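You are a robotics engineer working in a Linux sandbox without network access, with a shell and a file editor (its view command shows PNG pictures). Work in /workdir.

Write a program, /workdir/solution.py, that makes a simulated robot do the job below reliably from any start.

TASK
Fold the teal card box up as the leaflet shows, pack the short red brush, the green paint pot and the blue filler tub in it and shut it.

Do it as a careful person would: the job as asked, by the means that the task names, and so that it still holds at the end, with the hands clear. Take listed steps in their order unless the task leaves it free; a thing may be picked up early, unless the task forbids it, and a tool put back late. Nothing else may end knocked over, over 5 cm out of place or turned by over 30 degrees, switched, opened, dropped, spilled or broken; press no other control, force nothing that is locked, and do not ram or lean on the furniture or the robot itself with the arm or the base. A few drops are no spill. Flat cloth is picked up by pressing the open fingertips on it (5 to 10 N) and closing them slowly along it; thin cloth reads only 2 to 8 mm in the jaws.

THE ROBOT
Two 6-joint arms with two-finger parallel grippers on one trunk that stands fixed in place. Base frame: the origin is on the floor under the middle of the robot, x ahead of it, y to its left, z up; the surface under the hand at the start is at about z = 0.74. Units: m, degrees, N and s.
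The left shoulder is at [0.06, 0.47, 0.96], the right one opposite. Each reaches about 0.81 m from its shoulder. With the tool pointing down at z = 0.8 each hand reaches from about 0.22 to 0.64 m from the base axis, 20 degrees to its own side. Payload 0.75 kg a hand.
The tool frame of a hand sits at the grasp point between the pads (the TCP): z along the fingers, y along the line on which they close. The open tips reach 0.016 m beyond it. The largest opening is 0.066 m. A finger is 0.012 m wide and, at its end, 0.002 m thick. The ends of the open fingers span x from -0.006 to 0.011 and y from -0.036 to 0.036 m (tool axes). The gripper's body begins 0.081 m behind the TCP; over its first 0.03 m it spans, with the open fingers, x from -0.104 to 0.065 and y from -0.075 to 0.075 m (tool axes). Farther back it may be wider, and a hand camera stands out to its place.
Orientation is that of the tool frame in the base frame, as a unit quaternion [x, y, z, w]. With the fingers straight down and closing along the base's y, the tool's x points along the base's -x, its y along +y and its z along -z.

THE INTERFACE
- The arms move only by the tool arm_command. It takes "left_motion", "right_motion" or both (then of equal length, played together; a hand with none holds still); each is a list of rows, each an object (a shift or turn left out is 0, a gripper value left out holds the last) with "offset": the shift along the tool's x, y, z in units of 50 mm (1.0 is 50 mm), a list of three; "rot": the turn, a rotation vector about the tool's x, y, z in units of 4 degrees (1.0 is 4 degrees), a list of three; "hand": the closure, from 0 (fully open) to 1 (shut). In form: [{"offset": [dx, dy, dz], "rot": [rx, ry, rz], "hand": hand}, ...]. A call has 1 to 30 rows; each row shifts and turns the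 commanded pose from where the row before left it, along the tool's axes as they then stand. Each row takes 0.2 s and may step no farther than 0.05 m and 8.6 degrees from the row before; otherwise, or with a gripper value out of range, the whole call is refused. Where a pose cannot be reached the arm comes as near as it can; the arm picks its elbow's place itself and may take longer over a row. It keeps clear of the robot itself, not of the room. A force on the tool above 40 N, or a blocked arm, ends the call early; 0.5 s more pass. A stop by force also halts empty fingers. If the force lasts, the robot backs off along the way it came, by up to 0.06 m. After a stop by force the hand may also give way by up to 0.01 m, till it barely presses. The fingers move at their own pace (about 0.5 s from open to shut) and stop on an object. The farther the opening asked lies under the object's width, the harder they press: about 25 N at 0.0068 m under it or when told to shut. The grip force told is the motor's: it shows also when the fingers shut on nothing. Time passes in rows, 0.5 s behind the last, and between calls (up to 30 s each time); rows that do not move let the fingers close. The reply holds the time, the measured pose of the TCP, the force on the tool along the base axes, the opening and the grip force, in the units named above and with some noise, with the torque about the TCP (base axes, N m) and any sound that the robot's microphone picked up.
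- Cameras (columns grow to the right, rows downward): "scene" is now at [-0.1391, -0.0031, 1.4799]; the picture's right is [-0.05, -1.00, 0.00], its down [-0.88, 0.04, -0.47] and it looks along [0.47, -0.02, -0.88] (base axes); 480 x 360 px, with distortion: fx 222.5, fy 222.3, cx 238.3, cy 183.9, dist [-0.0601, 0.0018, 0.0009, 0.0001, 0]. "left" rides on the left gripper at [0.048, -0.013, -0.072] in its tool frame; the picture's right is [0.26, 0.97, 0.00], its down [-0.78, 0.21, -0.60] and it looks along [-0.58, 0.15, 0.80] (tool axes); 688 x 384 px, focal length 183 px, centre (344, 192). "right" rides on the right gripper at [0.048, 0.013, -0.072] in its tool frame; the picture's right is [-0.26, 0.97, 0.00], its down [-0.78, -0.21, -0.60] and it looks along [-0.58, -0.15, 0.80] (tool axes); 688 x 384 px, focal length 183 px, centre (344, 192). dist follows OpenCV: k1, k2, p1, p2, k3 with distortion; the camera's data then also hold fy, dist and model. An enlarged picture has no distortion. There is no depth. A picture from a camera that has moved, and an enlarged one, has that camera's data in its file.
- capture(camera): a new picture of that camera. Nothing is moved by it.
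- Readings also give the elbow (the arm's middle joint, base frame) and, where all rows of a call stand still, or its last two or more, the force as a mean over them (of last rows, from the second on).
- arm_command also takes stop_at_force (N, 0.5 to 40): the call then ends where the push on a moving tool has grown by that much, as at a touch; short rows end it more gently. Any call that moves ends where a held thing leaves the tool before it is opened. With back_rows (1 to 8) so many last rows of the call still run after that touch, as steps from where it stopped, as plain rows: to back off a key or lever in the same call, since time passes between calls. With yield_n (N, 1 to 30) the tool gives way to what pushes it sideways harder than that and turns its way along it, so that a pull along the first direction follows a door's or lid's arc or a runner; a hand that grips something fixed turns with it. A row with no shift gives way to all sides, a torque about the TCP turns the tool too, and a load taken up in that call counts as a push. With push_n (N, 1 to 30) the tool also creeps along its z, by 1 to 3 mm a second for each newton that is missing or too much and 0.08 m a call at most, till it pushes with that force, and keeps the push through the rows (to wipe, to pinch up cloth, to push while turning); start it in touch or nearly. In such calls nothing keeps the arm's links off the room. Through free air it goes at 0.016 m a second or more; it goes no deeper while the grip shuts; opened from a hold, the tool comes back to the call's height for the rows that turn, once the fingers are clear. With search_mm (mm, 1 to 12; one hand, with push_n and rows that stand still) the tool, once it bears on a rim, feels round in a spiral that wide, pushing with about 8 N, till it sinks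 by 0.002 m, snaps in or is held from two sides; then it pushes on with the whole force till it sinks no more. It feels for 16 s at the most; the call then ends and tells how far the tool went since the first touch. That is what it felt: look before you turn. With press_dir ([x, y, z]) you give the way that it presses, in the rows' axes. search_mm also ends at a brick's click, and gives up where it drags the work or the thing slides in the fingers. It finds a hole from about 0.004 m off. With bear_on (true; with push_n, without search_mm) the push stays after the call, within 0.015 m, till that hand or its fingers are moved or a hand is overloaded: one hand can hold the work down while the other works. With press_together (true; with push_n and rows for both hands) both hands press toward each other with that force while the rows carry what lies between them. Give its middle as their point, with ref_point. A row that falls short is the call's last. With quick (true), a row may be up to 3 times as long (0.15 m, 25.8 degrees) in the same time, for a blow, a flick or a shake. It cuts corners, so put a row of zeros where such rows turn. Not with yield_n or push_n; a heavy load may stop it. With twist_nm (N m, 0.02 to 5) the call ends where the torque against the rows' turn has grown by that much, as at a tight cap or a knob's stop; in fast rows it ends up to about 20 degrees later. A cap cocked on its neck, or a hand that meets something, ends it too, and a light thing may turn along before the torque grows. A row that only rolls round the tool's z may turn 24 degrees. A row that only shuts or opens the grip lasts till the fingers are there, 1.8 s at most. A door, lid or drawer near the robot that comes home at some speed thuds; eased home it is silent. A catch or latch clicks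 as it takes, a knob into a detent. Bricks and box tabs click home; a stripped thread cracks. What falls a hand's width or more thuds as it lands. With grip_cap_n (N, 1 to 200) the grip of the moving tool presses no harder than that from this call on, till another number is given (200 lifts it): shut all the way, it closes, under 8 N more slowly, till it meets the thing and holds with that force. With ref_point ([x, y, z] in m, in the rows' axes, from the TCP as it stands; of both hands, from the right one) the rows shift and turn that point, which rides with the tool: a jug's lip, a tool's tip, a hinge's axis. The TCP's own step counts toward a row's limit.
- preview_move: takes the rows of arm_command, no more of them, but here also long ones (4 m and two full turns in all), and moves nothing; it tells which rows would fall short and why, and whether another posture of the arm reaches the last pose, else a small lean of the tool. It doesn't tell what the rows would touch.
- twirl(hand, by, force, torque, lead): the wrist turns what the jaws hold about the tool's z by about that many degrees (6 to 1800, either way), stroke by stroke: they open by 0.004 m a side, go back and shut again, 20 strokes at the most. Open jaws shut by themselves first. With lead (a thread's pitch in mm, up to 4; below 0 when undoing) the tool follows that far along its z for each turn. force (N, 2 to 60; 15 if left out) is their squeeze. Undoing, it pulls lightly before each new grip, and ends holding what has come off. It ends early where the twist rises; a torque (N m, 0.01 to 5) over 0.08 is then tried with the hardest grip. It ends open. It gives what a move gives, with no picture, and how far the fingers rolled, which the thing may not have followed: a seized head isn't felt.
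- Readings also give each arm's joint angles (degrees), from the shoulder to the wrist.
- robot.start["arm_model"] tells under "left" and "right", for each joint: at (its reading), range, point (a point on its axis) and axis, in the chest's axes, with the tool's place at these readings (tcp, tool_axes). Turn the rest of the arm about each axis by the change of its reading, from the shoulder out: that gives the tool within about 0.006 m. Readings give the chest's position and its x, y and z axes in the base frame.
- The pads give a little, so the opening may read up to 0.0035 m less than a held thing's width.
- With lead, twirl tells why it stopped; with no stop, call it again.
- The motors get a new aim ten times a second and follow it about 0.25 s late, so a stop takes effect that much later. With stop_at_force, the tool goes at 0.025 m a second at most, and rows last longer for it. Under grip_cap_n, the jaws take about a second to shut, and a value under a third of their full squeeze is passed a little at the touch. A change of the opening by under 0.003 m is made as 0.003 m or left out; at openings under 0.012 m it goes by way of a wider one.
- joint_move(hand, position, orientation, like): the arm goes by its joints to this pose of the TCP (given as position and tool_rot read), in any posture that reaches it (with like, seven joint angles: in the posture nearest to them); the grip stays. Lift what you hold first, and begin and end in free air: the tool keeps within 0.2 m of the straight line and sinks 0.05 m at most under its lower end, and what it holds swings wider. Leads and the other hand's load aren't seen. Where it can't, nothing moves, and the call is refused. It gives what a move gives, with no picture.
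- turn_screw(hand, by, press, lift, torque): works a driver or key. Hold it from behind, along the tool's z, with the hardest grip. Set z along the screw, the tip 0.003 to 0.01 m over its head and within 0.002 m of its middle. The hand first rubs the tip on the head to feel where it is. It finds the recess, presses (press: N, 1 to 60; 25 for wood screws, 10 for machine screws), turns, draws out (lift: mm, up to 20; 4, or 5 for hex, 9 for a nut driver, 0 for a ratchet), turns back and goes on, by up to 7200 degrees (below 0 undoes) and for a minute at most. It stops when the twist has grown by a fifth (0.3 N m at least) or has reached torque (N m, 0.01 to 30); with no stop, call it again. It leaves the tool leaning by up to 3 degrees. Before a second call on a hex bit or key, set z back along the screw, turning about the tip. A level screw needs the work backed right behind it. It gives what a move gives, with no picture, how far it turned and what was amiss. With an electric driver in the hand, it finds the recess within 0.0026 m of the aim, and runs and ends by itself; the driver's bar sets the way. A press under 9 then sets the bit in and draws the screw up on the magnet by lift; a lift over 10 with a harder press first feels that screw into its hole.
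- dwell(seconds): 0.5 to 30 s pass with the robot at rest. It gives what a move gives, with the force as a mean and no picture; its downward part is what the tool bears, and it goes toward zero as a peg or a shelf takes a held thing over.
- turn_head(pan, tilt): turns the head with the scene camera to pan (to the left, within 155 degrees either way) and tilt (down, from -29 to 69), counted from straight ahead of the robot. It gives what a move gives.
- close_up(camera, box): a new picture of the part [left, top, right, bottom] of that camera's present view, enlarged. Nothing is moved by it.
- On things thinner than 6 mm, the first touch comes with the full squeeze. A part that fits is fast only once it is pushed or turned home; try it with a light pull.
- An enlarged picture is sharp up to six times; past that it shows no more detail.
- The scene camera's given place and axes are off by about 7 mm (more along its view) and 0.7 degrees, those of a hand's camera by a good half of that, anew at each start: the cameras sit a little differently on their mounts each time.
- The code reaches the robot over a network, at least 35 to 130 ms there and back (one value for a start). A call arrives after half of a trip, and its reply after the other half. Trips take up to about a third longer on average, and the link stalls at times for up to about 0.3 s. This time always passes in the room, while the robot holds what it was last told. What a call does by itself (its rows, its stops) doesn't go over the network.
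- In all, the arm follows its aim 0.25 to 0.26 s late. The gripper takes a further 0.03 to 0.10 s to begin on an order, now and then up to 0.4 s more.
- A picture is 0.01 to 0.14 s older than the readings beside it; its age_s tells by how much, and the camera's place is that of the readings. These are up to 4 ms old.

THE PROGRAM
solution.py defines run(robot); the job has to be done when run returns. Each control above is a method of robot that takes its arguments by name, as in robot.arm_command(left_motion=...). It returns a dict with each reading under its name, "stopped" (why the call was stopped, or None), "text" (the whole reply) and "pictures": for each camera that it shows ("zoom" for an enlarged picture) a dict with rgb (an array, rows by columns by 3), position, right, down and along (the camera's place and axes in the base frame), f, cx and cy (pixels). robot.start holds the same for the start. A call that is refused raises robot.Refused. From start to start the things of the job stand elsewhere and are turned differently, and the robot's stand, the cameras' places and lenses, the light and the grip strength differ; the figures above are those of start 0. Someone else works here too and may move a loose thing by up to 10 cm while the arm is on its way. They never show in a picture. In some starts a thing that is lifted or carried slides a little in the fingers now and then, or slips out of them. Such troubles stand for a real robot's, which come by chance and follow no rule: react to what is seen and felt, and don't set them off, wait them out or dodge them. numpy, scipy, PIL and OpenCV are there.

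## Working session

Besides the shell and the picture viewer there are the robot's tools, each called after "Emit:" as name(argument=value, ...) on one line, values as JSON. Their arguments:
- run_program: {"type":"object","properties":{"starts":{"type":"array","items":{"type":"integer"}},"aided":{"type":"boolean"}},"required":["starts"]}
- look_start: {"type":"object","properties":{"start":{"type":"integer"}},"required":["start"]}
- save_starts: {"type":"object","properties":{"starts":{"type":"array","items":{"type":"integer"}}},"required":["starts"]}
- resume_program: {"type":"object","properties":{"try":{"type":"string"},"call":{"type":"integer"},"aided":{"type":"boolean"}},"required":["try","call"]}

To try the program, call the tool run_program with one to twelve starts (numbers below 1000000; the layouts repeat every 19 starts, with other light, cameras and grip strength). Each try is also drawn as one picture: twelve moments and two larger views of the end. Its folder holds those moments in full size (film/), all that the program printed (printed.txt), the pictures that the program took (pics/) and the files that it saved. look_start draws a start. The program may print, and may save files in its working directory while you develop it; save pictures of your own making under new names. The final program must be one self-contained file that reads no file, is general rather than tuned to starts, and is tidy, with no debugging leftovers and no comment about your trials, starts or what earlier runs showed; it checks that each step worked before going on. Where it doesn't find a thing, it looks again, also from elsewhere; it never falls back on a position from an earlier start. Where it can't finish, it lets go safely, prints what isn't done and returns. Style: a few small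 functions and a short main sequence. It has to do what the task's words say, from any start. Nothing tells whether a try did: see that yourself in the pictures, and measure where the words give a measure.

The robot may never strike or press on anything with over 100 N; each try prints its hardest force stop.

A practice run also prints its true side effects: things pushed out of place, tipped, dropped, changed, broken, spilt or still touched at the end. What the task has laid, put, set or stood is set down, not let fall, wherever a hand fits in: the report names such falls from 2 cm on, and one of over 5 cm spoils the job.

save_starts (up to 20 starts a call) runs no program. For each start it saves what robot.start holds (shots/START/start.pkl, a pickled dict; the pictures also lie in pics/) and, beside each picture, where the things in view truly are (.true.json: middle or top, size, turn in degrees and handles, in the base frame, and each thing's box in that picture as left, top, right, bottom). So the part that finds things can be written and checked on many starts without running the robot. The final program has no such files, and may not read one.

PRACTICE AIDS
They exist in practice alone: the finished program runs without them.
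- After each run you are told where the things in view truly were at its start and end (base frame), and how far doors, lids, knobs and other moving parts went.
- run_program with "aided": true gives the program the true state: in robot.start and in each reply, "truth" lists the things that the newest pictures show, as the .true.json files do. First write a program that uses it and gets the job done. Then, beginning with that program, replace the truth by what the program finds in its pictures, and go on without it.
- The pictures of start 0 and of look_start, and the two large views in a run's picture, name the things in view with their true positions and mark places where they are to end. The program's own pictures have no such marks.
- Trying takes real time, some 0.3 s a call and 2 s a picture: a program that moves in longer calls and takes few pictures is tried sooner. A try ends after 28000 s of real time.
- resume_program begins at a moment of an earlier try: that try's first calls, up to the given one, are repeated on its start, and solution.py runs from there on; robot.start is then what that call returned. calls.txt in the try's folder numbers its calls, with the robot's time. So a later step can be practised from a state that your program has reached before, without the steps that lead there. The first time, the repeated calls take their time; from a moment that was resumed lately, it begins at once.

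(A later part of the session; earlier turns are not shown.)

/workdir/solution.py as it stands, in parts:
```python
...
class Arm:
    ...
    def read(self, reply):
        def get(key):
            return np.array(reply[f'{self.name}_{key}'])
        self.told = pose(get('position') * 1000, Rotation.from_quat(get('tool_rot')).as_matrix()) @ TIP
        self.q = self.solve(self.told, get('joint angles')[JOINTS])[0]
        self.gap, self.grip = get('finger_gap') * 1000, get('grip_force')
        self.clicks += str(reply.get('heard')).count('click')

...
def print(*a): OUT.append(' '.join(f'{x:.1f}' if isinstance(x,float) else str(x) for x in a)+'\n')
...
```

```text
truly, at the start (base frame, m): teal card box middle [0.342, -0.238, 0.741], turned 147.0 degrees; short red brush middle [0.292, 0.065, 0.748], turned 132.0 degrees; teal card box inside top [0.341, -0.239, 0.743], turned 147.0 degrees; green paint pot middle [0.444, 0.054, 0.757], turned 99.0 degrees; blue filler tub middle [0.436, 0.201, 0.754], turned -65.0 degrees; teal card box left side middle [0.433, -0.297, 0.741], turned to 0.0 degrees (shut 90.0, open 0.0); teal card box left front ear middle [0.494, -0.204, 0.741], turned to -0.0 degrees (shut 90.0, open 0.0); teal card box front wall middle [0.401, -0.146, 0.741], turned to -0.0 degrees (shut 90.0, open 0.0); teal card box wall top middle [0.415, -0.125, 0.741], turned to -0.0 degrees (shut 90.0, open 0.0); teal card box left back ear middle [0.374, -0.388, 0.741], turned to 0.0 degrees (shut 90.0, open 0.0); teal card box inner wall middle [0.429, -0.103, 0.741], turned to 0.0 degrees (shut 90.0, open 0.0); teal card box back wall middle [0.282, -0.33, 0.741], turned to -0.0 degrees (shut 90.0, open 0.0); teal card box right side middle [0.25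, -0.179, 0.741], turned to 0.0 degrees (shut 90.0, open 0.0); teal card box right front ear middle [0.311, -0.085, 0.741], turned to -0.0 degrees (shut 90.0, open 0.0); teal card box left lid wing middle [0.307, -0.474, 0.741], turned to 0.0 degrees (shut 90.0, open 0.0); teal card box lid middle [0.225, -0.417, 0.741], turned to -0.0 degrees (shut 90.0, open 0.0)
truly, at the end (base frame, m): teal card box middle [0.343, -0.006, 0.741], turned 173.0 degrees; green paint pot middle [0.308, 0.011, 0.76], turned 92.0 degrees; leaflet middle [0.626, -0.53, 0.873], turned 90.0 degrees; teal card box back wall middle [0.332, -0.092, 0.764], turned to 90.4 degrees (shut 90.0, open 0.0); teal card box wall top middle [0.353, 0.077, 0.787], turned to 83.4 degrees (shut 90.0, open 0.0); teal card box right back ear middle [0.272, -0.08, 0.764], turned to 91.3 degrees (shut 90.0, open 0.0); teal card box front wall middle [0.354, 0.08, 0.764], turned to 89.4 degrees (shut 90.0, open 0.0); teal card box inner wall middle [0.353, 0.073, 0.765], turned to 95.7 degrees (shut 90.0, open 0.0); teal card box lid flap middle [0.353, 0.07, 0.764], turned to 89.4 degrees (shut 90.0, open 0.0); teal card box lid middle [0.342, -0.01, 0.785], turned to 90.9 degrees (shut 90.0, open 0.0)
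truly, parts that move: teal card box left side turns from 90 (shut) to 0 (open) degrees: 0 at the start, 0 to 152.3 on the way, 89.8 at the end; teal card box left front ear turns from 90 (shut) to 0 (open) degrees: -0 at the start, -50.3 to 147.2 on the way, 89.6 at the end; teal card box front wall turns from 90 (shut) to 0 (open) degrees: -0 at the start, -0 to 90 on the way, 89.4 at the end; teal card box wall top turns from 90 (shut) to 0 (open) degrees: -0 at the start, -0 to 98 on the way, 83.4 at the end; teal card box left back ear turns from 90 (shut) to 0 (open) degrees: 0 at the start, -50.3 to 152.2 on the way, 90.1 at the end; teal card box inner wall turns from 90 (shut) to 0 (open) degrees: 0 at the start, 0 to 108.9 on the way, 95.7 at the end; teal card box back wall turns from 90 (shut) to 0 (open) degrees: -0 at the start, -0.3 to 90.6 on the way, 90.4 at the end; teal card box right side turns from 90 (shut) to 0 (open) degrees: 0 at the start, 0 to 148.8 on the way, 88.8 at the end

start 282: the program ran to its end; ended at 1047 s after 523 calls; force stops 0; side effects: none; picture: runs/077_start282/film.png
truly, at the start (base frame, m): teal card box middle [0.342, -0.238, 0.741], turned 147.0 degrees; short red brush middle [0.292, 0.065, 0.748], turned 132.0 degrees; teal card box inside top [0.341, -0.239, 0.743], turned 147.0 degrees; green paint pot middle [0.444, 0.054, 0.757], turned 99.0 degrees; blue filler tub middle [0.436, 0.201, 0.754], turned -65.0 degrees; leaflet middle [0.644, 0.006, 0.873], turned -85.0 degrees; teal card box right front ear middle [0.311, -0.085, 0.741], turned to -0.0 degrees (shut 90.0, open 0.0); teal card box right side middle [0.25, -0.179, 0.741], turned to 0.0 degrees (shut 90.0, open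 0.0); teal card box inner wall middle [0.429, -0.103, 0.741], turned to 0.0 degrees (shut 90.0, open 0.0); teal card box front wall middle [0.401, -0.146, 0.741], turned to -0.0 degrees (shut 90.0, open 0.0); teal card box wall top middle [0.415, -0.125, 0.741], turned to -0.0 degrees (shut 90.0, open 0.0); teal card box right back ear middle [0.191, -0.27, 0.741], turned to 0.0 degrees (shut 90.0, open 0.0); teal card box back wall middle [0.282, -0.33, 0.741], turned to -0.0 degrees (shut 90.0, open 0.0); teal card box left side middle [0.433, -0.297, 0.741], turned to 0.0 degrees (shut 90.0, open 0.0); teal card box left front ear middle [0.494, -0.204, 0.741], turned to -0.0 degrees (shut 90.0, open 0.0); teal card box left back ear middle [0.374, -0.388, 0.741], turned to 0.0 degrees (shut 90.0, open 0.0)
truly, at the end (base frame, m): teal card box middle [0.328, 0.019, 0.741], turned 177.0 degrees; teal card box inside top [0.328, 0.017, 0.743], turned 177.0 degrees; green paint pot middle [0.294, 0.034, 0.76], turned 97.0 degrees; teal card box wall top middle [0.332, 0.102, 0.787], turned to 82.9 degrees (shut 90.0, open 0.0); teal card box front wall middle [0.333, 0.106, 0.764], turned to 89.4 degrees (shut 90.0, open 0.0); leaflet middle [0.626, -0.53, 0.873], turned 90.0 degrees; teal card box inner wall middle [0.332, 0.099, 0.765], turned to 96.1 degrees (shut 90.0, open 0.0); teal card box lid flap middle [0.332, 0.095, 0.762], turned to 88.6 degrees (shut 90.0, open 0.0); teal card box back wall middle [0.324, -0.067, 0.764], turned to 90.5 degrees (shut 90.0, open 0.0); teal card box right back ear middle [0.263, -0.061, 0.764], turned to 90.0 degrees (shut 90.0, open 0.0); teal card box right side middle [0.241, 0.023, 0.764], turned to 89.4 degrees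 (shut 90.0, open 0.0); teal card box lid middle [0.328, 0.014, 0.783], turned to 91.8 degrees (shut 90.0, open 0.0); teal card box right lid wing middle [0.245, 0.021, 0.766], turned to 87.6 degrees (shut 90.0, open 0.0)
truly, parts that move: teal card box right front ear turns from 90 (shut) to 0 (open) degrees: -0 at the start, -28.9 to 150.7 on the way, 89.6 at the end; teal card box right side turns from 90 (shut) to 0 (open) degrees: 0 at the start, 0 to 146.8 on the way, 89.4 at the end; teal card box inner wall turns from 90 (shut) to 0 (open) degrees: 0 at the start, 0 to 105.5 on the way, 96.1 at the end; teal card box front wall turns from 90 (shut) to 0 (open) degrees: -0 at the start, -0 to 90.6 on the way, 89.4 at the end; teal card box wall top turns from 90 (shut) to 0 (open) degrees: -0 at the start, -0 to 98.5 on the way, 82.9 at the end; teal card box right back ear turns from 90 (shut) to 0 (open) degrees: 0 at the start, -28.8 to 150.6 on the way, 90 at the end; teal card box back wall turns from 90 (shut) to 0 (open) degrees: -0 at the start, -0.3 to 90.6 on the way, 90.5 at the end; teal card box left side turns from 90 (shut) to 0 (open) degrees: 0 at the start, 0 to 149.8 on the way, 89.4 at the end

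start 301: the program ran to its end; ended at 1068 s after 538 calls; force stops 1, the hardest at 40 N; side effects: none; picture: runs/077_start301/film.png
truly, at the start (base frame, m): teal card box middle [0.342, -0.238, 0.741], turned 147.0 degrees; short red brush middle [0.292, 0.065, 0.748], turned 132.0 degrees; teal card box inside top [0.341, -0.239, 0.743], turned 147.0 degrees; green paint pot middle [0.444, 0.054, 0.757], turned 99.0 degrees; blue filler tub middle [0.436, 0.201, 0.754], turned -65.0 degrees; teal card box front wall middle [0.401, -0.146, 0.741], turned to -0.0 degrees (shut 90.0, open 0.0); teal card box wall top middle [0.415, -0.125, 0.741], turned to -0.0 degrees (shut 90.0, open 0.0); teal card box inner wall middle [0.429, -0.103, 0.741], turned to 0.0 degrees (shut 90.0, open 0.0); teal card box right front ear middle [0.311, -0.085, 0.741], turned to -0.0 degrees (shut 90.0, open 0.0); teal card box left front ear middle [0.494, -0.204, 0.741], turned to -0.0 degrees (shut 90.0, open 0.0); teal card box right side middle [0.25, -0.179, 0.741], turned to 0.0 degrees (shut 90.0, open 0.0); teal card box left side middle [0.433, -0.297, 0.741], turned to 0.0 degrees (shut 90.0, open 0.0); teal card box back wall middle [0.282, -0.33, 0.741], turned to -0.0 degrees (shut 90.0, open 0.0); teal card box left back ear middle [0.374, -0.388, 0.741], turned to 0.0 degrees (shut 90.0, open 0.0); leaflet middle [0.644, 0.006, 0.873], turned -85.0 degrees; teal card box lid middle [0.225, -0.417, 0.741], turned to -0.0 degrees (shut 90.0, open 0.0)
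truly, at the end (base frame, m): teal card box middle [0.328, -0.008, 0.741], turned 172.0 degrees; teal card box inside top [0.328, -0.01, 0.743], turned 172.0 degrees; green paint pot middle [0.294, 0.01, 0.76], turned 92.0 degrees; teal card box back wall middle [0.316, -0.094, 0.764], turned to 90.5 degrees (shut 90.0, open 0.0); leaflet middle [0.626, -0.53, 0.873], turned 90.0 degrees; teal card box wall top middle [0.339, 0.075, 0.787], turned to 82.9 degrees (shut 90.0, open 0.0); teal card box front wall middle [0.339, 0.078, 0.764], turned to 89.4 degrees (shut 90.0, open 0.0); teal card box inner wall middle [0.338, 0.071, 0.765], turned to 96.2 degrees (shut 90.0, open 0.0); teal card box lid flap middle [0.338, 0.068, 0.762], turned to 88.6 degrees (shut 90.0, open 0.0); teal card box lid middle [0.327, -0.013, 0.783], turned to 91.8 degrees (shut 90.0, open 0.0)
truly, parts that move: teal card box front wall turns from 90 (shut) to 0 (open) degrees: -0 at the start, -0.1 to 90.5 on the way, 89.4 at the end; teal card box wall top turns from 90 (shut) to 0 (open) degrees: -0 at the start, -0 to 98.5 on the way, 82.9 at the end; teal card box inner wall turns from 90 (shut) to 0 (open) degrees: 0 at the start, 0 to 108.2 on the way, 96.2 at the end; teal card box right front ear turns from 90 (shut) to 0 (open) degrees: -0 at the start, -60.6 to 153 on the way, 89.6 at the end; teal card box left front ear turns from 90 (shut) to 0 (open) degrees: -0 at the start, -31.3 to 145.6 on the way, 89.6 at the end; teal card box right side turns from 90 (shut) to 0 (open) degrees: 0 at the start, 0 to 155.1 on the way, 90.1 at the end; teal card box left side turns from 90 (shut) to 0 (open) degrees: 0 at the start, 0 to 147.4 on the way, 89.4 at the end; teal card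 box back wall turns from 90 (shut) to 0 (open) degrees: -0 at the start, -0.3 to 90.6 on the way, 90.5 at the end

start 320: the program ran to its end; ended at 1097 s after 541 calls; force stops 0; side effects: none; picture: runs/077_start320/film.png
truly, at the start (base frame, m): teal card box middle [0.342, -0.238, 0.741], turned 147.0 degrees; short red brush middle [0.292, 0.065, 0.748], turned 132.0 degrees; teal card box inside top [0.341, -0.239, 0.743], turned 147.0 degrees; green paint pot middle [0.444, 0.054, 0.757], turned 99.0 degrees; blue filler tub middle [0.436, 0.201, 0.754], turned -65.0 degrees; teal card box right side middle [0.25, -0.179, 0.741], turned to 0.0 degrees (shut 90.0, open 0.0); teal card box right front ear middle [0.311, -0.085, 0.741], turned to -0.0 degrees (shut 90.0, open 0.0); teal card box front wall middle [0.401, -0.146, 0.741], turned to -0.0 degrees (shut 90.0, open 0.0); teal card box wall top middle [0.415, -0.125, 0.741], turned to -0.0 degrees (shut 90.0, open 0.0); teal card box right back ear middle [0.191, -0.27, 0.741], turned to 0.0 degrees (shut 90.0, open 0.0); teal card box inner wall middle [0.429, -0.103, 0.741], turned to 0.0 degrees (shut 90.0, open 0.0); leaflet middle [0.644, 0.006, 0.873], turned -85.0 degrees; teal card box back wall middle [0.282, -0.33, 0.741], turned to -0.0 degrees (shut 90.0, open 0.0); teal card box left side middle [0.433, -0.297, 0.741], turned to 0.0 degrees (shut 90.0, open 0.0); teal card box left front ear middle [0.494, -0.204, 0.741], turned to -0.0 degrees (shut 90.0, open 0.0); teal card box right lid wing middle [0.14, -0.365, 0.741], turned to 0.0 degrees (shut 90.0, open 0.0)
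truly, at the end (base frame, m): teal card box middle [0.341, -0.017, 0.741], turned 169.0 degrees; short red brush middle [0.329, -0.061, 0.751], turned 168.0 degrees; teal card box inside top [0.341, -0.019, 0.743], turned 169.0 degrees; green paint pot middle [0.309, 0.001, 0.76], turned 85.0 degrees; teal card box back wall middle [0.324, -0.102, 0.764], turned to 90.5 degrees (shut 90.0, open 0.0); leaflet middle [0.626, -0.53, 0.873], turned 90.0 degrees; teal card box right back ear middle [0.265, -0.087, 0.764], turned to 90.0 degrees (shut 90.0, open 0.0); teal card box wall top middle [0.357, 0.065, 0.787], turned to 83.1 degrees (shut 90.0, open 0.0); teal card box front wall middle [0.358, 0.068, 0.764], turned to 89.4 degrees (shut 90.0, open 0.0); teal card box inner wall middle [0.356, 0.061, 0.765], turned to 95.9 degrees (shut 90.0, open 0.0); teal card box lid flap middle [0.356, 0.058, 0.762], turned to 88.8 degrees (shut 90.0, open 0.0); teal card box lid middle [0.34, -0.022, 0.784], turned to 91.6 degrees (shut 90.0, open 0.0); teal card box left lid wing middle [0.422, -0.036, 0.766], turned to 87.6 degrees (shut 90.0, open 0.0); teal card box left side middle [0.426, -0.034, 0.764], turned to 89.3 degrees (shut 90.0, open 0.0)
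truly, parts that move: teal card box right side turns from 90 (shut) to 0 (open) degrees: 0 at the start, 0 to 150.3 on the way, 89.4 at the end; teal card box right front ear turns from 90 (shut) to 0 (open) degrees: -0 at the start, -43.3 to 147.8 on the way, 89.6 at the end; teal card box front wall turns from 90 (shut) to 0 (open) degrees: -0 at the start, -0.1 to 90.6 on the way, 89.4 at the end; teal card box wall top turns from 90 (shut) to 0 (open) degrees: -0 at the start, -0 to 98.6 on the way, 83.1 at the end; teal card box right back ear turns from 90 (shut) to 0 (open) degrees: 0 at the start, -43.2 to 150.7 on the way, 90 at the end; teal card box inner wall turns from 90 (shut) to 0 (open) degrees: 0 at the start, 0 to 106.5 on the way, 95.9 at the end; teal card box back wall turns from 90 (shut) to 0 (open) degrees: -0 at the start, -0.3 to 90.6 on the way, 90.5 at the end; teal card box left side turns from 90 (shut) to 0 (open) degrees: 0 at the start, 0 to 147.4 on the way, 89.3 at the end

start 268: the program ran to its end; ended at 1065 s after 532 calls; force stops 0; side effects: none; picture: runs/077_start268/film.png
truly, at the start (base frame, m): teal card box middle [0.371, -0.213, 0.741], turned -176.0 degrees; short red brush middle [0.313, 0.047, 0.748], turned -13.0 degrees; teal card box inside top [0.371, -0.214, 0.743], turned -176.0 degrees; green paint pot middle [0.49, -0.018, 0.757], turned 178.0 degrees; blue filler tub middle [0.442, 0.051, 0.754], turned -75.0 degrees; teal card box back wall middle [0.379, -0.322, 0.741], turned to -0.0 degrees (shut 90.0, open 0.0); teal card box left back ear middle [0.487, -0.314, 0.741], turned to 0.0 degrees (shut 90.0, open 0.0); teal card box right back ear middle [0.27, -0.329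, 0.741], turned to 0.0 degrees (shut 90.0, open 0.0); teal card box lid middle [0.386, -0.425, 0.741], turned to 0.0 degrees (shut 90.0, open 0.0); teal card box left side middle [0.48, -0.205, 0.741], turned to 0.0 degrees (shut 90.0, open 0.0); teal card box inner wall middle [0.36, -0.052, 0.741], turned to 0.0 degrees (shut 90.0, open 0.0); teal card box right side middle [0.262, -0.22, 0.741], turned to 0.0 degrees (shut 90.0, open 0.0); teal card box left lid wing middle [0.485, -0.422, 0.741], turned to 0.0 degrees (shut 90.0, open 0.0); teal card box wall top middle [0.362, -0.078, 0.741], turned to -0.0 degrees (shut 90.0, open 0.0); teal card box right lid wing middle [0.287, -0.435, 0.741], turned to 0.0 degrees (shut 90.0, open 0.0); teal card box right front ear middle [0.255, -0.109, 0.741], turned to -0.0 degrees (shut 90.0, open 0.0)
truly, at the end (base frame, m): teal card box middle [0.347, -0.017, 0.741], turned 171.0 degrees; teal card box inside top [0.347, -0.019, 0.743], turned 171.0 degrees; green paint pot middle [0.31, 0.003, 0.76], turned -154.0 degrees; leaflet middle [0.626, -0.48, 0.873], turned 90.0 degrees; teal card box back wall middle [0.333, -0.102, 0.764], turned to 90.5 degrees (shut 90.0, open 0.0); teal card box wall top middle [0.361, 0.065, 0.787], turned to 82.4 degrees (shut 90.0, open 0.0); teal card box front wall middle [0.362, 0.069, 0.764], turned to 89.4 degrees (shut 90.0, open 0.0); teal card box inner wall middle [0.36, 0.062, 0.765], turned to 96.6 degrees (shut 90.0, open 0.0); teal card box lid flap middle [0.36, 0.058, 0.762], turned to 88.6 degrees (shut 90.0, open 0.0); teal card box lid middle [0.347, -0.021, 0.783], turned to 91.8 degrees (shut 90.0, open 0.0); teal card box left lid wing middle [0.429, -0.033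, 0.766], turned to 87.6 degrees (shut 90.0, open 0.0); teal card box left side middle [0.433, -0.031, 0.764], turned to 89.9 degrees (shut 90.0, open 0.0)
truly, parts that move: teal card box back wall turns from 90 (shut) to 0 (open) degrees: -0 at the start, -0.3 to 90.6 on the way, 90.5 at the end; teal card box left back ear turns from 90 (shut) to 0 (open) degrees: 0 at the start, -51.5 to 152.1 on the way, 90.1 at the end; teal card box right back ear turns from 90 (shut) to 0 (open) degrees: 0 at the start, -33.7 to 149.7 on the way, 90 at the end; teal card box lid turns from 90 (shut) to 0 (open) degrees: 0 at the start, -0.6 to 91.8 on the way, 91.8 at the end; teal card box left side turns from 90 (shut) to 0 (open) degrees: 0 at the start, 0 to 152.7 on the way, 89.9 at the end; teal card box inner wall turns from 90 (shut) to 0 (open) degrees: 0 at the start, 0 to 109.3 on the way, 96.6 at the end; teal card box right side turns from 90 (shut) to 0 (open) degrees: 0 at the start, 0 to 147.9 on the way, 88.9 at the end; teal card box left lid wing turns from 90 (shut) to 0 (open) degrees: 0 at the start, 0 to 114.7 on the way, 87.6 at the end

start 287: the program ran to its end; ended at 1010 s after 503 calls; force stops 0; side effects: none; picture: runs/077_start287/film.png
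truly, at the start (base frame, m): teal card box middle [0.371, -0.213, 0.741], turned -176.0 degrees; short red brush middle [0.313, 0.047, 0.748], turned -13.0 degrees; teal card box inside top [0.371, -0.214, 0.743], turned -176.0 degrees; green paint pot middle [0.49, -0.018, 0.757], turned 178.0 degrees; blue filler tub middle [0.442, 0.051, 0.754], turned -75.0 degrees; teal card box back wall middle [0.379, -0.322, 0.741], turned to -0.0 degrees (shut 90.0, open 0.0); teal card box left back ear middle [0.487, -0.314, 0.741], turned to 0.0 degrees (shut 90.0, open 0.0); teal card box left side middle [0.48, -0.205, 0.741], turned to 0.0 degrees (shut 90.0, open 0.0); teal card box inner wall middle [0.36, -0.052, 0.741], turned to 0.0 degrees (shut 90.0, open 0.0); teal card box lid middle [0.386, -0.425, 0.741], turned to 0.0 degrees (shut 90.0, open 0.0); teal card box left lid wing middle [0.485, -0.422, 0.741], turned to 0.0 degrees (shut 90.0, open 0.0); teal card box wall top middle [0.362, -0.078, 0.741], turned to -0.0 degrees (shut 90.0, open 0.0); teal card box right back ear middle [0.27, -0.329, 0.741], turned to 0.0 degrees (shut 90.0, open 0.0); teal card box front wall middle [0.364, -0.104, 0.741], turned to -0.0 degrees (shut 90.0, open 0.0); teal card box right side middle [0.262, -0.22, 0.741], turned to 0.0 degrees (shut 90.0, open 0.0); teal card box right lid wing middle [0.287, -0.435, 0.741], turned to 0.0 degrees (shut 90.0, open 0.0)
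truly, at the end (base frame, m): teal card box middle [0.35, 0.008, 0.741], turned 174.0 degrees; green paint pot middle [0.317, 0.024, 0.76], turned -170.0 degrees; blue filler tub middle [0.385, 0.016, 0.757], turned -83.0 degrees; leaflet middle [0.626, -0.48, 0.873], turned 90.0 degrees; teal card box wall top middle [0.359, 0.091, 0.787], turned to 86.2 degrees (shut 90.0, open 0.0); teal card box front wall middle [0.359, 0.094, 0.764], turned to 89.4 degrees (shut 90.0, open 0.0); teal card box back wall middle [0.34, -0.078, 0.764], turned to 90.5 degrees (shut 90.0, open 0.0); teal card box inner wall middle [0.359, 0.087, 0.765], turned to 92.9 degrees (shut 90.0, open 0.0); teal card box lid flap middle [0.358, 0.084, 0.764], turned to 89.4 degrees (shut 90.0, open 0.0); teal card box right back ear middle [0.279, -0.068, 0.764], turned to 90.3 degrees (shut 90.0, open 0.0); teal card box right side middle [0.263, 0.018, 0.764], turned to 89.2 degrees (shut 90.0, open 0.0); teal card box right lid wing middle [0.267, 0.015, 0.767], turned to 87.5 degrees (shut 90.0, open 0.0); teal card box lid middle [0.349, 0.004, 0.784], turned to 91.0 degrees (shut 90.0, open 0.0)
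truly, parts that move: teal card box back wall turns from 90 (shut) to 0 (open) degrees: -0 at the start, -0.3 to 90.6 on the way, 90.5 at the end; teal card box left back ear turns from 90 (shut) to 0 (open) degrees: 0 at the start, -45.2 to 152.4 on the way, 90 at the end; teal card box left side turns from 90 (shut) to 0 (open) degrees: 0 at the start, 0 to 150.9 on the way, 89.4 at the end; teal card box inner wall turns from 90 (shut) to 0 (open) degrees: 0 at the start, 0 to 104.5 on the way, 92.9 at the end; teal card box lid turns from 90 (shut) to 0 (open) degrees: 0 at the start, -1.3 to 91 on the way, 91 at the end; teal card box left lid wing turns from 90 (shut) to 0 (open) degrees: 0 at the start, 0 to 115 on the way, 87.5 at the end; teal card box wall top turns from 90 (shut) to 0 (open) degrees: -0 at the start, -0 to 98.2 on the way, 86.2 at the end; teal card box right back ear turns from 90 (shut) to 0 (open) degrees: 0 at the start, -41.2 to 149.7 on the way, 90.3 at the end
```

```bash
cd /workdir && cp -r src old/src_077 && ./bi 077; for s in 267 286 305 324 343 362; do echo "#$s"; grep -h "hand sees green\|found green" runs/077_start$s/out.txt | head -8 | cut -c1-130; done; grep -h "^[a-z].*: [a-z]" runs/077_start*/out.txt | cut -c1-150 | sort | uniq -c | sort -rn | head -20
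```

```text
start263:  |3: 26 |4: 23 |5: |8: |9: 25 |10: 22 |11: 30 DONE
start267:  |3: 24 |4: 25 |5: |8: |9: 28 |10: 24 |11: 29 DONE
start268:  |3: 26 |4: 25 |5: |8: |9: 26 |10: 25 |11: 30 DONE
start282:  |3: 25 |4: 23 |5: |8: |9: 24 |10: 26 |11: 31 DONE
start286:  |3: 25 |4: 25 |5: |8: |9: 26 |10: 26 |11: 32 DONE
start287:  |3: 25 |4: 26 |5: |8: |9: 25 |10: 27 |11: 32 DONE
start301:  S |3: 26 |4: 25 |5: |8: |9: 27 |10: 23 |11: 29 DONE
start305:  |3: 26 |4: 23 |5: |8: |9: 28 |10: 24 |11: 31 DONE
start320:  |3: 24 |4: 27 |5: |8: |9: 27 |10: 24 |11: 27 DONE
start324:  |3: 26 |4: 25 |5: |8: |9: 27 |10: 26 |11: 32 DONE
start343:  |3: 25 |4: 25 |5: |8: |9: 24 |10: 24 |11: 29 DONE
start362:  |3: 26 |4: 26 |5: |8: |9: 25 |10: 26 |11: 30 DONE
#267
hand sees green pot [-0.2  0.2  0. ] yaw -40.0 nod 45
hand sees green pot [-4.1 -0.7 15. ] yaw -20.0 nod 20.0
hand sees green pot [ 1.8 -1.3  0. ] yaw 0.0 nod 0.0
#286
hand sees green pot [ 0.8 -2.3  0. ] yaw -40.0 nod 45
hand sees green pot [-4.2 -1.6 15. ] yaw 0.0 nod 20.0
hand sees green pot [ 1.1 -0.9  0. ] yaw 0.0 nod 0.0
hand sees green pot [ 1.3 -0.9  0. ] yaw 0.0 nod 0.0
#305
hand sees green pot [ 2.3 -3.5  0. ] yaw -40.0 nod 38
hand sees green pot [-5.4  0.4 15. ] yaw 0.0 nod 20.0
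hand sees green pot [ 3.4 -0.4  0. ] yaw 0.0 nod 0.0
#324
hand sees green pot [ 0.1 -1.   0. ] yaw -40.0 nod 45
hand sees green pot [-3.8  1.6 15. ] yaw 0.0 nod 20.0
hand sees green pot [ 3.9 -1.1  0. ] yaw 0.0 nod 0.0
#343
hand sees green pot [ 0.2 -2.1  0. ] yaw -40.0 nod 45
hand sees green pot [-1.9  0.8 15. ] yaw 0.0 nod 20.0
hand sees green pot [ 3.8 -2.7  0. ] yaw 0.0 nod 0.0
#362
hand sees green pot [2.4 0.7 0. ] yaw -40.0 nod 45
hand sees green pot [-8.  -1.3 15. ] yaw -20.0 nod 20.0
hand sees green pot [ 1.3 -1.7  0. ] yaw 0.0 nod 0.0
      1 laying the blank ready: a move fell short: stopped in row 5 (right hand): the force on the tool passed its limit at 40 N (the readings are from after 
```

```bash
cd /workdir && grep -n "rolled\|squeezed\|rocked\|click\| out " runs/077_start287/out.txt | cut -c1-260; for d in runs/077_start*; do echo $d $(grep -c "click" $d/out.txt) $(grep "ALL DONE" $d/out.txt | cut -c1-20); done; cat src/x_dev.py | grep -n "def \|heard" | head -30
```

```text
94:[236] . rolled [-25.5  15.8] box [359.9 -20.7  -0.1] [-0.1 -0.  -5.1] F=90 T=98 I=48 fS=90 fF=90 nS=90 nF=90 | gap 28.8 err [0.1 1.4 3.4] F [ 2. -3. -7.]
95:[237] . squeezed [-8. 13.] 24.8 box [360.  -20.7  -0.1] [-0.1  0.  -5.2] F=89 T=70 I=104 fS=90 fF=90 nS=89 nF=90 | gap 11.3 err [1.2 0.4 6.9] F [-1.  2.  0.]
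96:TEXT 238 heard: click, click
97:[238] . rocked -10 box [360.  -20.7  -0.1] [-0.1  0.  -5.2] F=90 T=82 I=99 fS=90 fF=90 nS=89 nF=90 | gap 8.4 err [1.7 1.6 3.7] F [  3.  -4. -15.]
98:[239] . out box [360.  -20.7  -0. ] [-0.   0.  -5.2] F=89 T=82 I=98 fS=90 fF=90 nS=89 nF=90 | gap 30.0 err [-1.   1.5 -0.3] F [-2.  2.  6.]
runs/077_start263 1 ALL DONE box [343.1
runs/077_start267 1 ALL DONE box [334.3
runs/077_start268 1 ALL DONE box [347.3
runs/077_start282 1 ALL DONE box [328.1
runs/077_start286 1 ALL DONE box [336.6
runs/077_start287 1 ALL DONE box [349.6
runs/077_start301 1 ALL DONE box [327.6
runs/077_start305 1 ALL DONE box [340.4
runs/077_start320 1 ALL DONE box [340.9
runs/077_start324 1 ALL DONE box [335.3
runs/077_start343 1 ALL DONE box [338.7
runs/077_start362 1 ALL DONE box [331.
5:def print(*a): OUT.append(' '.join(f'{x:.1f}' if isinstance(x,float) else str(x) for x in a)+'\n')
7:    def __init__(s,robot): s.r=robot; s.start=robot.start; s.Refused=robot.Refused; s.log=[]; s.truth={t['name']:t for t in robot.start.get('truth',[])}; s.fresh=list(s.truth); s.n=0; s.tag=''; s.time=0
8:    def __getattr__(s,f):
9:        def g(**k):
22:def true_box(truth,fresh=None,flat=True):
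39:def est_force(a):
45:    def __init__(s,robot):
49:            def make(C,d): o=C.__new__(C); o.__dict__.update(d); return o
58:    def get_bearings(s):
60:    def ensure(s,what,act,done,tries=5):
69:    def mark(s):
73:    def true(s,flat=True): return true_box(s.robot.truth,s.robot.fresh,flat) if 'teal card box' in s.robot.truth else None
74:    def seen(s,before):
80:    def measured(s,names):
82:    def found(s,t):
87:    def state(s,*ks):
91:    def rep(s,tag,a,*ks): print(f'[{s.robot.n}] .',tag,s.state(*ks),'| gap',a.gap,'err',s.box.T[:3,:3].T@difference(a.goal,a.T)[:3],'F',(s.box.T[:3,:3].T@est_force(a)).round())
92:    def snap(s,tag,P=(0,0,20),w=50):
97:def run(robot):
```

```bash
cd /workdir && ./mk final && cp solution.py old/final_078.py && wc -l solution.py && awk 'length>128' solution.py; grep -n "#dev\|truth\|pickle\| open(\|print(" solution.py; grep -n "#" solution.py | cut -c1-140; python3 - <<'E'
import ast,re
src=open('solution.py').read(); t=ast.parse(src)
defs=[n.name for n in ast.walk(t) if isinstance(n,(ast.FunctionDef,ast.ClassDef))]
print('unused',[d for d in defs if len(re.findall(r'\b'+d+r'\b',src))<2 and not d.startswith('__')])
E
python3 -c "print([(s,s%19) for s in range(400,424)])"
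```

```text
1498 solution.py
767:                print(f'{what}: {trouble}')
1496:        print(f'Not done: {trouble}, and all that comes after it.')
1498:        print('The box is folded, packed and shut.')
22:# ---------------------------------------------------------------- geometry (mm, degrees)
120:# ---------------------------------------------------------------- the box
239:# ---------------------------------------------------------------- pictures
425:# ---------------------------------------------------------------- the things to pack
494:# ---------------------------------------------------------------- arms
739:# ---------------------------------------------------------------- the workplace
878:# ---------------------------------------------------------------- hand movements
1274:# ---------------------------------------------------------------- the job
1276:# Where the box stands for a step: the least x, the least distance from the table's near edge, y and yaw.
1281:# How a panel is folded up from the table: the left hand's pin, the side of the right hand's camera, that hand's place
1282:# along the crease, its tilts for prying and for folding, the sweep, the angle to rest at, and the least that will do.
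1289:# Postures over the blank in which the hands' cameras are used: u, v, height, lean, nod and yaw.
unused ['run']
[(400, 1), (401, 2), (402, 3), (403, 4), (404, 5), (405, 6), (406, 7), (407, 8), (408, 9), (409, 10), (410, 11), (411, 12), (412, 13), (413, 14), (414, 15), (415, 16), (416, 17), (417, 18), (418, 0), (419, 1), (420, 2), (421, 3), (422, 4), (423, 5)]
```

Emit:
run_program(starts=[400,401,402,403,404,405,406,407,408,409,410,411])

```text
start 400: the program ran to its end; ended at 1003 s after 505 calls; force stops 0; side effects: none; picture: runs/078_start400/film.png
truly, at the start (base frame, m): teal card box middle [0.436, -0.287, 0.741], turned 176.0 degrees; short red brush middle [0.428, 0.09, 0.748], turned -137.0 degrees; teal card box inside top [0.436, -0.289, 0.743], turned 176.0 degrees; green paint pot middle [0.549, -0.044, 0.757], turned 83.0 degrees; blue filler tub middle [0.458, -0.015, 0.754], turned -176.0 degrees; teal card box back wall middle [0.428, -0.396, 0.741], turned to -0.0 degrees (shut 90.0, open 0.0); teal card box right side middle [0.327, -0.28, 0.741], turned to 0.0 degrees (shut 90.0, open 0.0); teal card box right back ear middle [0.32, -0.388, 0.741], turned to 0.0 degrees (shut 90.0, open 0.0); teal card box inner wall middle [0.447, -0.127, 0.741], turned to 0.0 degrees (shut 90.0, open 0.0); teal card box right front ear middle [0.335, -0.168, 0.741], turned to -0.0 degrees (shut 90.0, open 0.0); teal card box left side middle [0.545, -0.294, 0.741], turned to 0.0 degrees (shut 90.0, open 0.0); teal card box wall top middle [0.445, -0.152, 0.741], turned to -0.0 degrees (shut 90.0, open 0.0); teal card box front wall middle [0.443, -0.178, 0.741], turned to -0.0 degrees (shut 90.0, open 0.0); teal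 card box left back ear middle [0.537, -0.403, 0.741], turned to 0.0 degrees (shut 90.0, open 0.0); teal card box lid middle [0.421, -0.5, 0.741], turned to 0.0 degrees (shut 90.0, open 0.0); teal card box right lid wing middle [0.322, -0.496, 0.741], turned to 0.0 degrees (shut 90.0, open 0.0)
truly, at the end (base frame, m): teal card box middle [0.338, -0.011, 0.741], turned 171.0 degrees; teal card box inside top [0.338, -0.013, 0.743], turned 171.0 degrees; green paint pot middle [0.301, 0.008, 0.76], turned 96.0 degrees; teal card box back wall middle [0.324, -0.096, 0.764], turned to 90.5 degrees (shut 90.0, open 0.0); teal card box right back ear middle [0.264, -0.083, 0.764], turned to 90.0 degrees (shut 90.0, open 0.0); teal card box wall top middle [0.351, 0.071, 0.787], turned to 82.6 degrees (shut 90.0, open 0.0); teal card box front wall middle [0.352, 0.075, 0.764], turned to 89.4 degrees (shut 90.0, open 0.0); teal card box inner wall middle [0.351, 0.068, 0.765], turned to 96.4 degrees (shut 90.0, open 0.0); teal card box lid flap middle [0.35, 0.064, 0.763], turned to 88.9 degrees (shut 90.0, open 0.0); leaflet middle [0.676, -0.53, 0.873], turned 90.0 degrees; teal card box lid middle [0.337, -0.016, 0.784], turned to 91.5 degrees (shut 90.0, open 0.0); teal card box left lid wing middle [0.419, -0.027, 0.766], turned to 87.5 degrees (shut 90.0, open 0.0)
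truly, parts that move: teal card box back wall turns from 90 (shut) to 0 (open) degrees: -0 at the start, -0.2 to 90.6 on the way, 90.5 at the end; teal card box right side turns from 90 (shut) to 0 (open) degrees: 0 at the start, 0 to 147 on the way, 88.9 at the end; teal card box right back ear turns from 90 (shut) to 0 (open) degrees: 0 at the start, -29.5 to 148.8 on the way, 90 at the end; teal card box inner wall turns from 90 (shut) to 0 (open) degrees: 0 at the start, 0 to 106.5 on the way, 96.4 at the end; teal card box right front ear turns from 90 (shut) to 0 (open) degrees: -0 at the start, -29.6 to 150.1 on the way, 89.6 at the end; teal card box left side turns from 90 (shut) to 0 (open) degrees: 0 at the start, 0 to 150 on the way, 89.3 at the end; teal card box wall top turns from 90 (shut) to 0 (open) degrees: -0 at the start, -0 to 98.6 on the way, 82.6 at the end; teal card box front wall turns from 90 (shut) to 0 (open) degrees: -0 at the start, -0.1 to 90.6 on the way, 89.4 at the end
The box is folded, packed and shut.

start 401: the program ran to its end; ended at 1030 s after 502 calls; force stops 0; side effects: none; picture: runs/078_start401/film.png
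truly, at the start (base frame, m): teal card box middle [0.371, -0.213, 0.741], turned -176.0 degrees; short red brush middle [0.313, 0.047, 0.748], turned -13.0 degrees; teal card box inside top [0.371, -0.214, 0.743], turned -176.0 degrees; green paint pot middle [0.49, -0.018, 0.757], turned 178.0 degrees; blue filler tub middle [0.442, 0.051, 0.754], turned -75.0 degrees; teal card box left side middle [0.48, -0.205, 0.741], turned to 0.0 degrees (shut 90.0, open 0.0); teal card box back wall middle [0.379, -0.322, 0.741], turned to -0.0 degrees (shut 90.0, open 0.0); teal card box front wall middle [0.364, -0.104, 0.741], turned to -0.0 degrees (shut 90.0, open 0.0); teal card box right side middle [0.262, -0.22, 0.741], turned to 0.0 degrees (shut 90.0, open 0.0); teal card box wall top middle [0.362, -0.078, 0.741], turned to -0.0 degrees (shut 90.0, open 0.0); teal card box left back ear middle [0.487, -0.314, 0.741], turned to 0.0 degrees (shut 90.0, open 0.0); teal card box left front ear middle [0.472, -0.094, 0.741], turned to -0.0 degrees (shut 90.0, open 0.0); teal card box inner wall middle [0.36, -0.052, 0.741], turned to 0.0 degrees (shut 90.0, open 0.0); teal card box right back ear middle [0.27, -0.329, 0.741], turned to 0.0 degrees (shut 90.0, open 0.0); teal card box right front ear middle [0.255, -0.109, 0.741], turned to -0.0 degrees (shut 90.0, open 0.0); teal card box lid middle [0.386, -0.425, 0.741], turned to 0.0 degrees (shut 90.0, open 0.0)
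truly, at the end (base frame, m): teal card box middle [0.34, -0.012, 0.741], turned 171.0 degrees; short red brush middle [0.328, -0.058, 0.751], turned -10.0 degrees; teal card box inside top [0.339, -0.014, 0.743], turned 171.0 degrees; green paint pot middle [0.304, 0.005, 0.76], turned -171.0 degrees; blue filler tub middle [0.374, -0.007, 0.757], turned -91.0 degrees; leaflet middle [0.626, -0.48, 0.873], turned 90.0 degrees; teal card box back wall middle [0.326, -0.097, 0.764], turned to 90.5 degrees (shut 90.0, open 0.0); teal card box right back ear middle [0.266, -0.085, 0.764], turned to 90.0 degrees (shut 90.0, open 0.0); teal card box wall top middle [0.353, 0.07, 0.787], turned to 82.4 degrees (shut 90.0, open 0.0); teal card box front wall middle [0.353, 0.074, 0.764], turned to 89.4 degrees (shut 90.0, open 0.0); teal card box inner wall middle [0.352, 0.067, 0.765], turned to 96.7 degrees (shut 90.0, open 0.0); teal card box lid flap middle [0.352, 0.063, 0.762], turned to 88.6 degrees (shut 90.0, open 0.0); teal card box lid middle [0.339, -0.017, 0.783], turned to 91.8 degrees (shut 90.0, open 0.0); teal card box left lid wing middle [0.421, -0.027, 0.766], turned to 87.6 degrees (shut 90.0, open 0.0)
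truly, parts that move: teal card box left side turns from 90 (shut) to 0 (open) degrees: 0 at the start, 0 to 158.9 on the way, 89.7 at the end; teal card box back wall turns from 90 (shut) to 0 (open) degrees: -0 at the start, -0.7 to 90.6 on the way, 90.5 at the end; teal card box front wall turns from 90 (shut) to 0 (open) degrees: -0 at the start, -0.1 to 90.6 on the way, 89.4 at the end; teal card box right side turns from 90 (shut) to 0 (open) degrees: 0 at the start, 0 to 148.4 on the way, 88.8 at the end; teal card box wall top turns from 90 (shut) to 0 (open) degrees: -0 at the start, -0 to 98.5 on the way, 82.4 at the end; teal card box left back ear turns from 90 (shut) to 0 (open) degrees: 0 at the start, -72.5 to 149.8 on the way, 90.1 at the end; teal card box left front ear turns from 90 (shut) to 0 (open) degrees: -0 at the start, -72.5 to 149.5 on the way, 89.6 at the end; teal card box inner wall turns from 90 (shut) to 0 (open) degrees: 0 at the start, 0 to 108.1 on the way, 96.7 at the end
The box is folded, packed and shut.

start 402: the program ran to its end; ended at 932 s after 464 calls; force stops 0; side effects: none; picture: runs/078_start402/film.png
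truly, at the start (base frame, m): teal card box middle [0.482, -0.206, 0.741], turned 152.0 degrees; short red brush middle [0.455, 0.165, 0.748], turned 23.0 degrees; teal card box inside top [0.481, -0.207, 0.743], turned 152.0 degrees; green paint pot middle [0.558, 0.084, 0.757], turned 127.0 degrees; blue filler tub middle [0.55, 0.297, 0.754], turned -21.0 degrees; teal card box right side middle [0.385, -0.155, 0.741], turned to 0.0 degrees (shut 90.0, open 0.0); teal card box right front ear middle [0.437, -0.056, 0.741], turned to -0.0 degrees (shut 90.0, open 0.0); teal card box right back ear middle [0.335, -0.252, 0.741], turned to 0.0 degrees (shut 90.0, open 0.0); teal card box front wall middle [0.533, -0.109, 0.741], turned to -0.0 degrees (shut 90.0, open 0.0); teal card box back wall middle [0.431, -0.303, 0.741], turned to -0.0 degrees (shut 90.0, open 0.0); teal card box wall top middle [0.545, -0.086, 0.741], turned to -0.0 degrees (shut 90.0, open 0.0); teal card box inner wall middle [0.556, -0.064, 0.741], turned to 0.0 degrees (shut 90.0, open 0.0); teal card box right lid wing middle [0.293, -0.351, 0.741], turned to 0.0 degrees (shut 90.0, open 0.0); teal card box lid middle [0.383, -0.395, 0.741], turned to 0.0 degrees (shut 90.0, open 0.0); teal card box left side middle [0.578, -0.257, 0.741], turned to 0.0 degrees (shut 90.0, open 0.0); teal card box left front ear middle [0.63, -0.158, 0.741], turned to -0.0 degrees (shut 90.0, open 0.0)
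truly, at the end (base frame, m): teal card box middle [0.38, -0.023, 0.741], turned 169.0 degrees; teal card box inside top [0.38, -0.025, 0.743], turned 169.0 degrees; green paint pot middle [0.346, -0.003, 0.76], turned 115.0 degrees; blue filler tub middle [0.415, -0.018, 0.757], turned -34.0 degrees; teal card box back wall middle [0.364, -0.108, 0.764], turned to 90.5 degrees (shut 90.0, open 0.0); teal card box right back ear middle [0.305, -0.093, 0.764], turned to 90.0 degrees (shut 90.0, open 0.0); teal card box wall top middle [0.396, 0.059, 0.787], turned to 83.4 degrees (shut 90.0, open 0.0); teal card box front wall middle [0.396, 0.062, 0.764], turned to 89.4 degrees (shut 90.0, open 0.0); teal card box inner wall middle [0.395, 0.055, 0.765], turned to 95.6 degrees (shut 90.0, open 0.0); teal card box lid flap middle [0.394, 0.052, 0.762], turned to 88.6 degrees (shut 90.0, open 0.0); teal card box lid middle [0.379, -0.027, 0.783], turned to 91.8 degrees (shut 90.0, open 0.0); teal card box right lid wing middle [0.298, -0.01, 0.766], turned to 87.6 degrees (shut 90.0, open 0.0)
truly, parts that move: teal card box right side turns from 90 (shut) to 0 (open) degrees: 0 at the start, -0.1 to 146.5 on the way, 88.9 at the end; teal card box right front ear turns from 90 (shut) to 0 (open) degrees: -0 at the start, -27.9 to 147.8 on the way, 89.6 at the end; teal card box right back ear turns from 90 (shut) to 0 (open) degrees: 0 at the start, -27.9 to 147.3 on the way, 90 at the end; teal card box front wall turns from 90 (shut) to 0 (open) degrees: -0 at the start, -0.1 to 90.6 on the way, 89.4 at the end; teal card box back wall turns from 90 (shut) to 0 (open) degrees: -0 at the start, -0.4 to 90.6 on the way, 90.5 at the end; teal card box wall top turns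 from 90 (shut) to 0 (open) degrees: -0 at the start, -0 to 98.4 on the way, 83.4 at the end; teal card box inner wall turns from 90 (shut) to 0 (open) degrees: 0 at the start, 0 to 107.7 on the way, 95.6 at the end; teal card box right lid wing turns from 90 (shut) to 0 (open) degrees: 0 at the start, 0 to 115.3 on the way, 87.6 at the end
The box is folded, packed and shut.

start 403: the program ran to its end; ended at 988 s after 494 calls; force stops 0; side effects: none; picture: runs/078_start403/film.png
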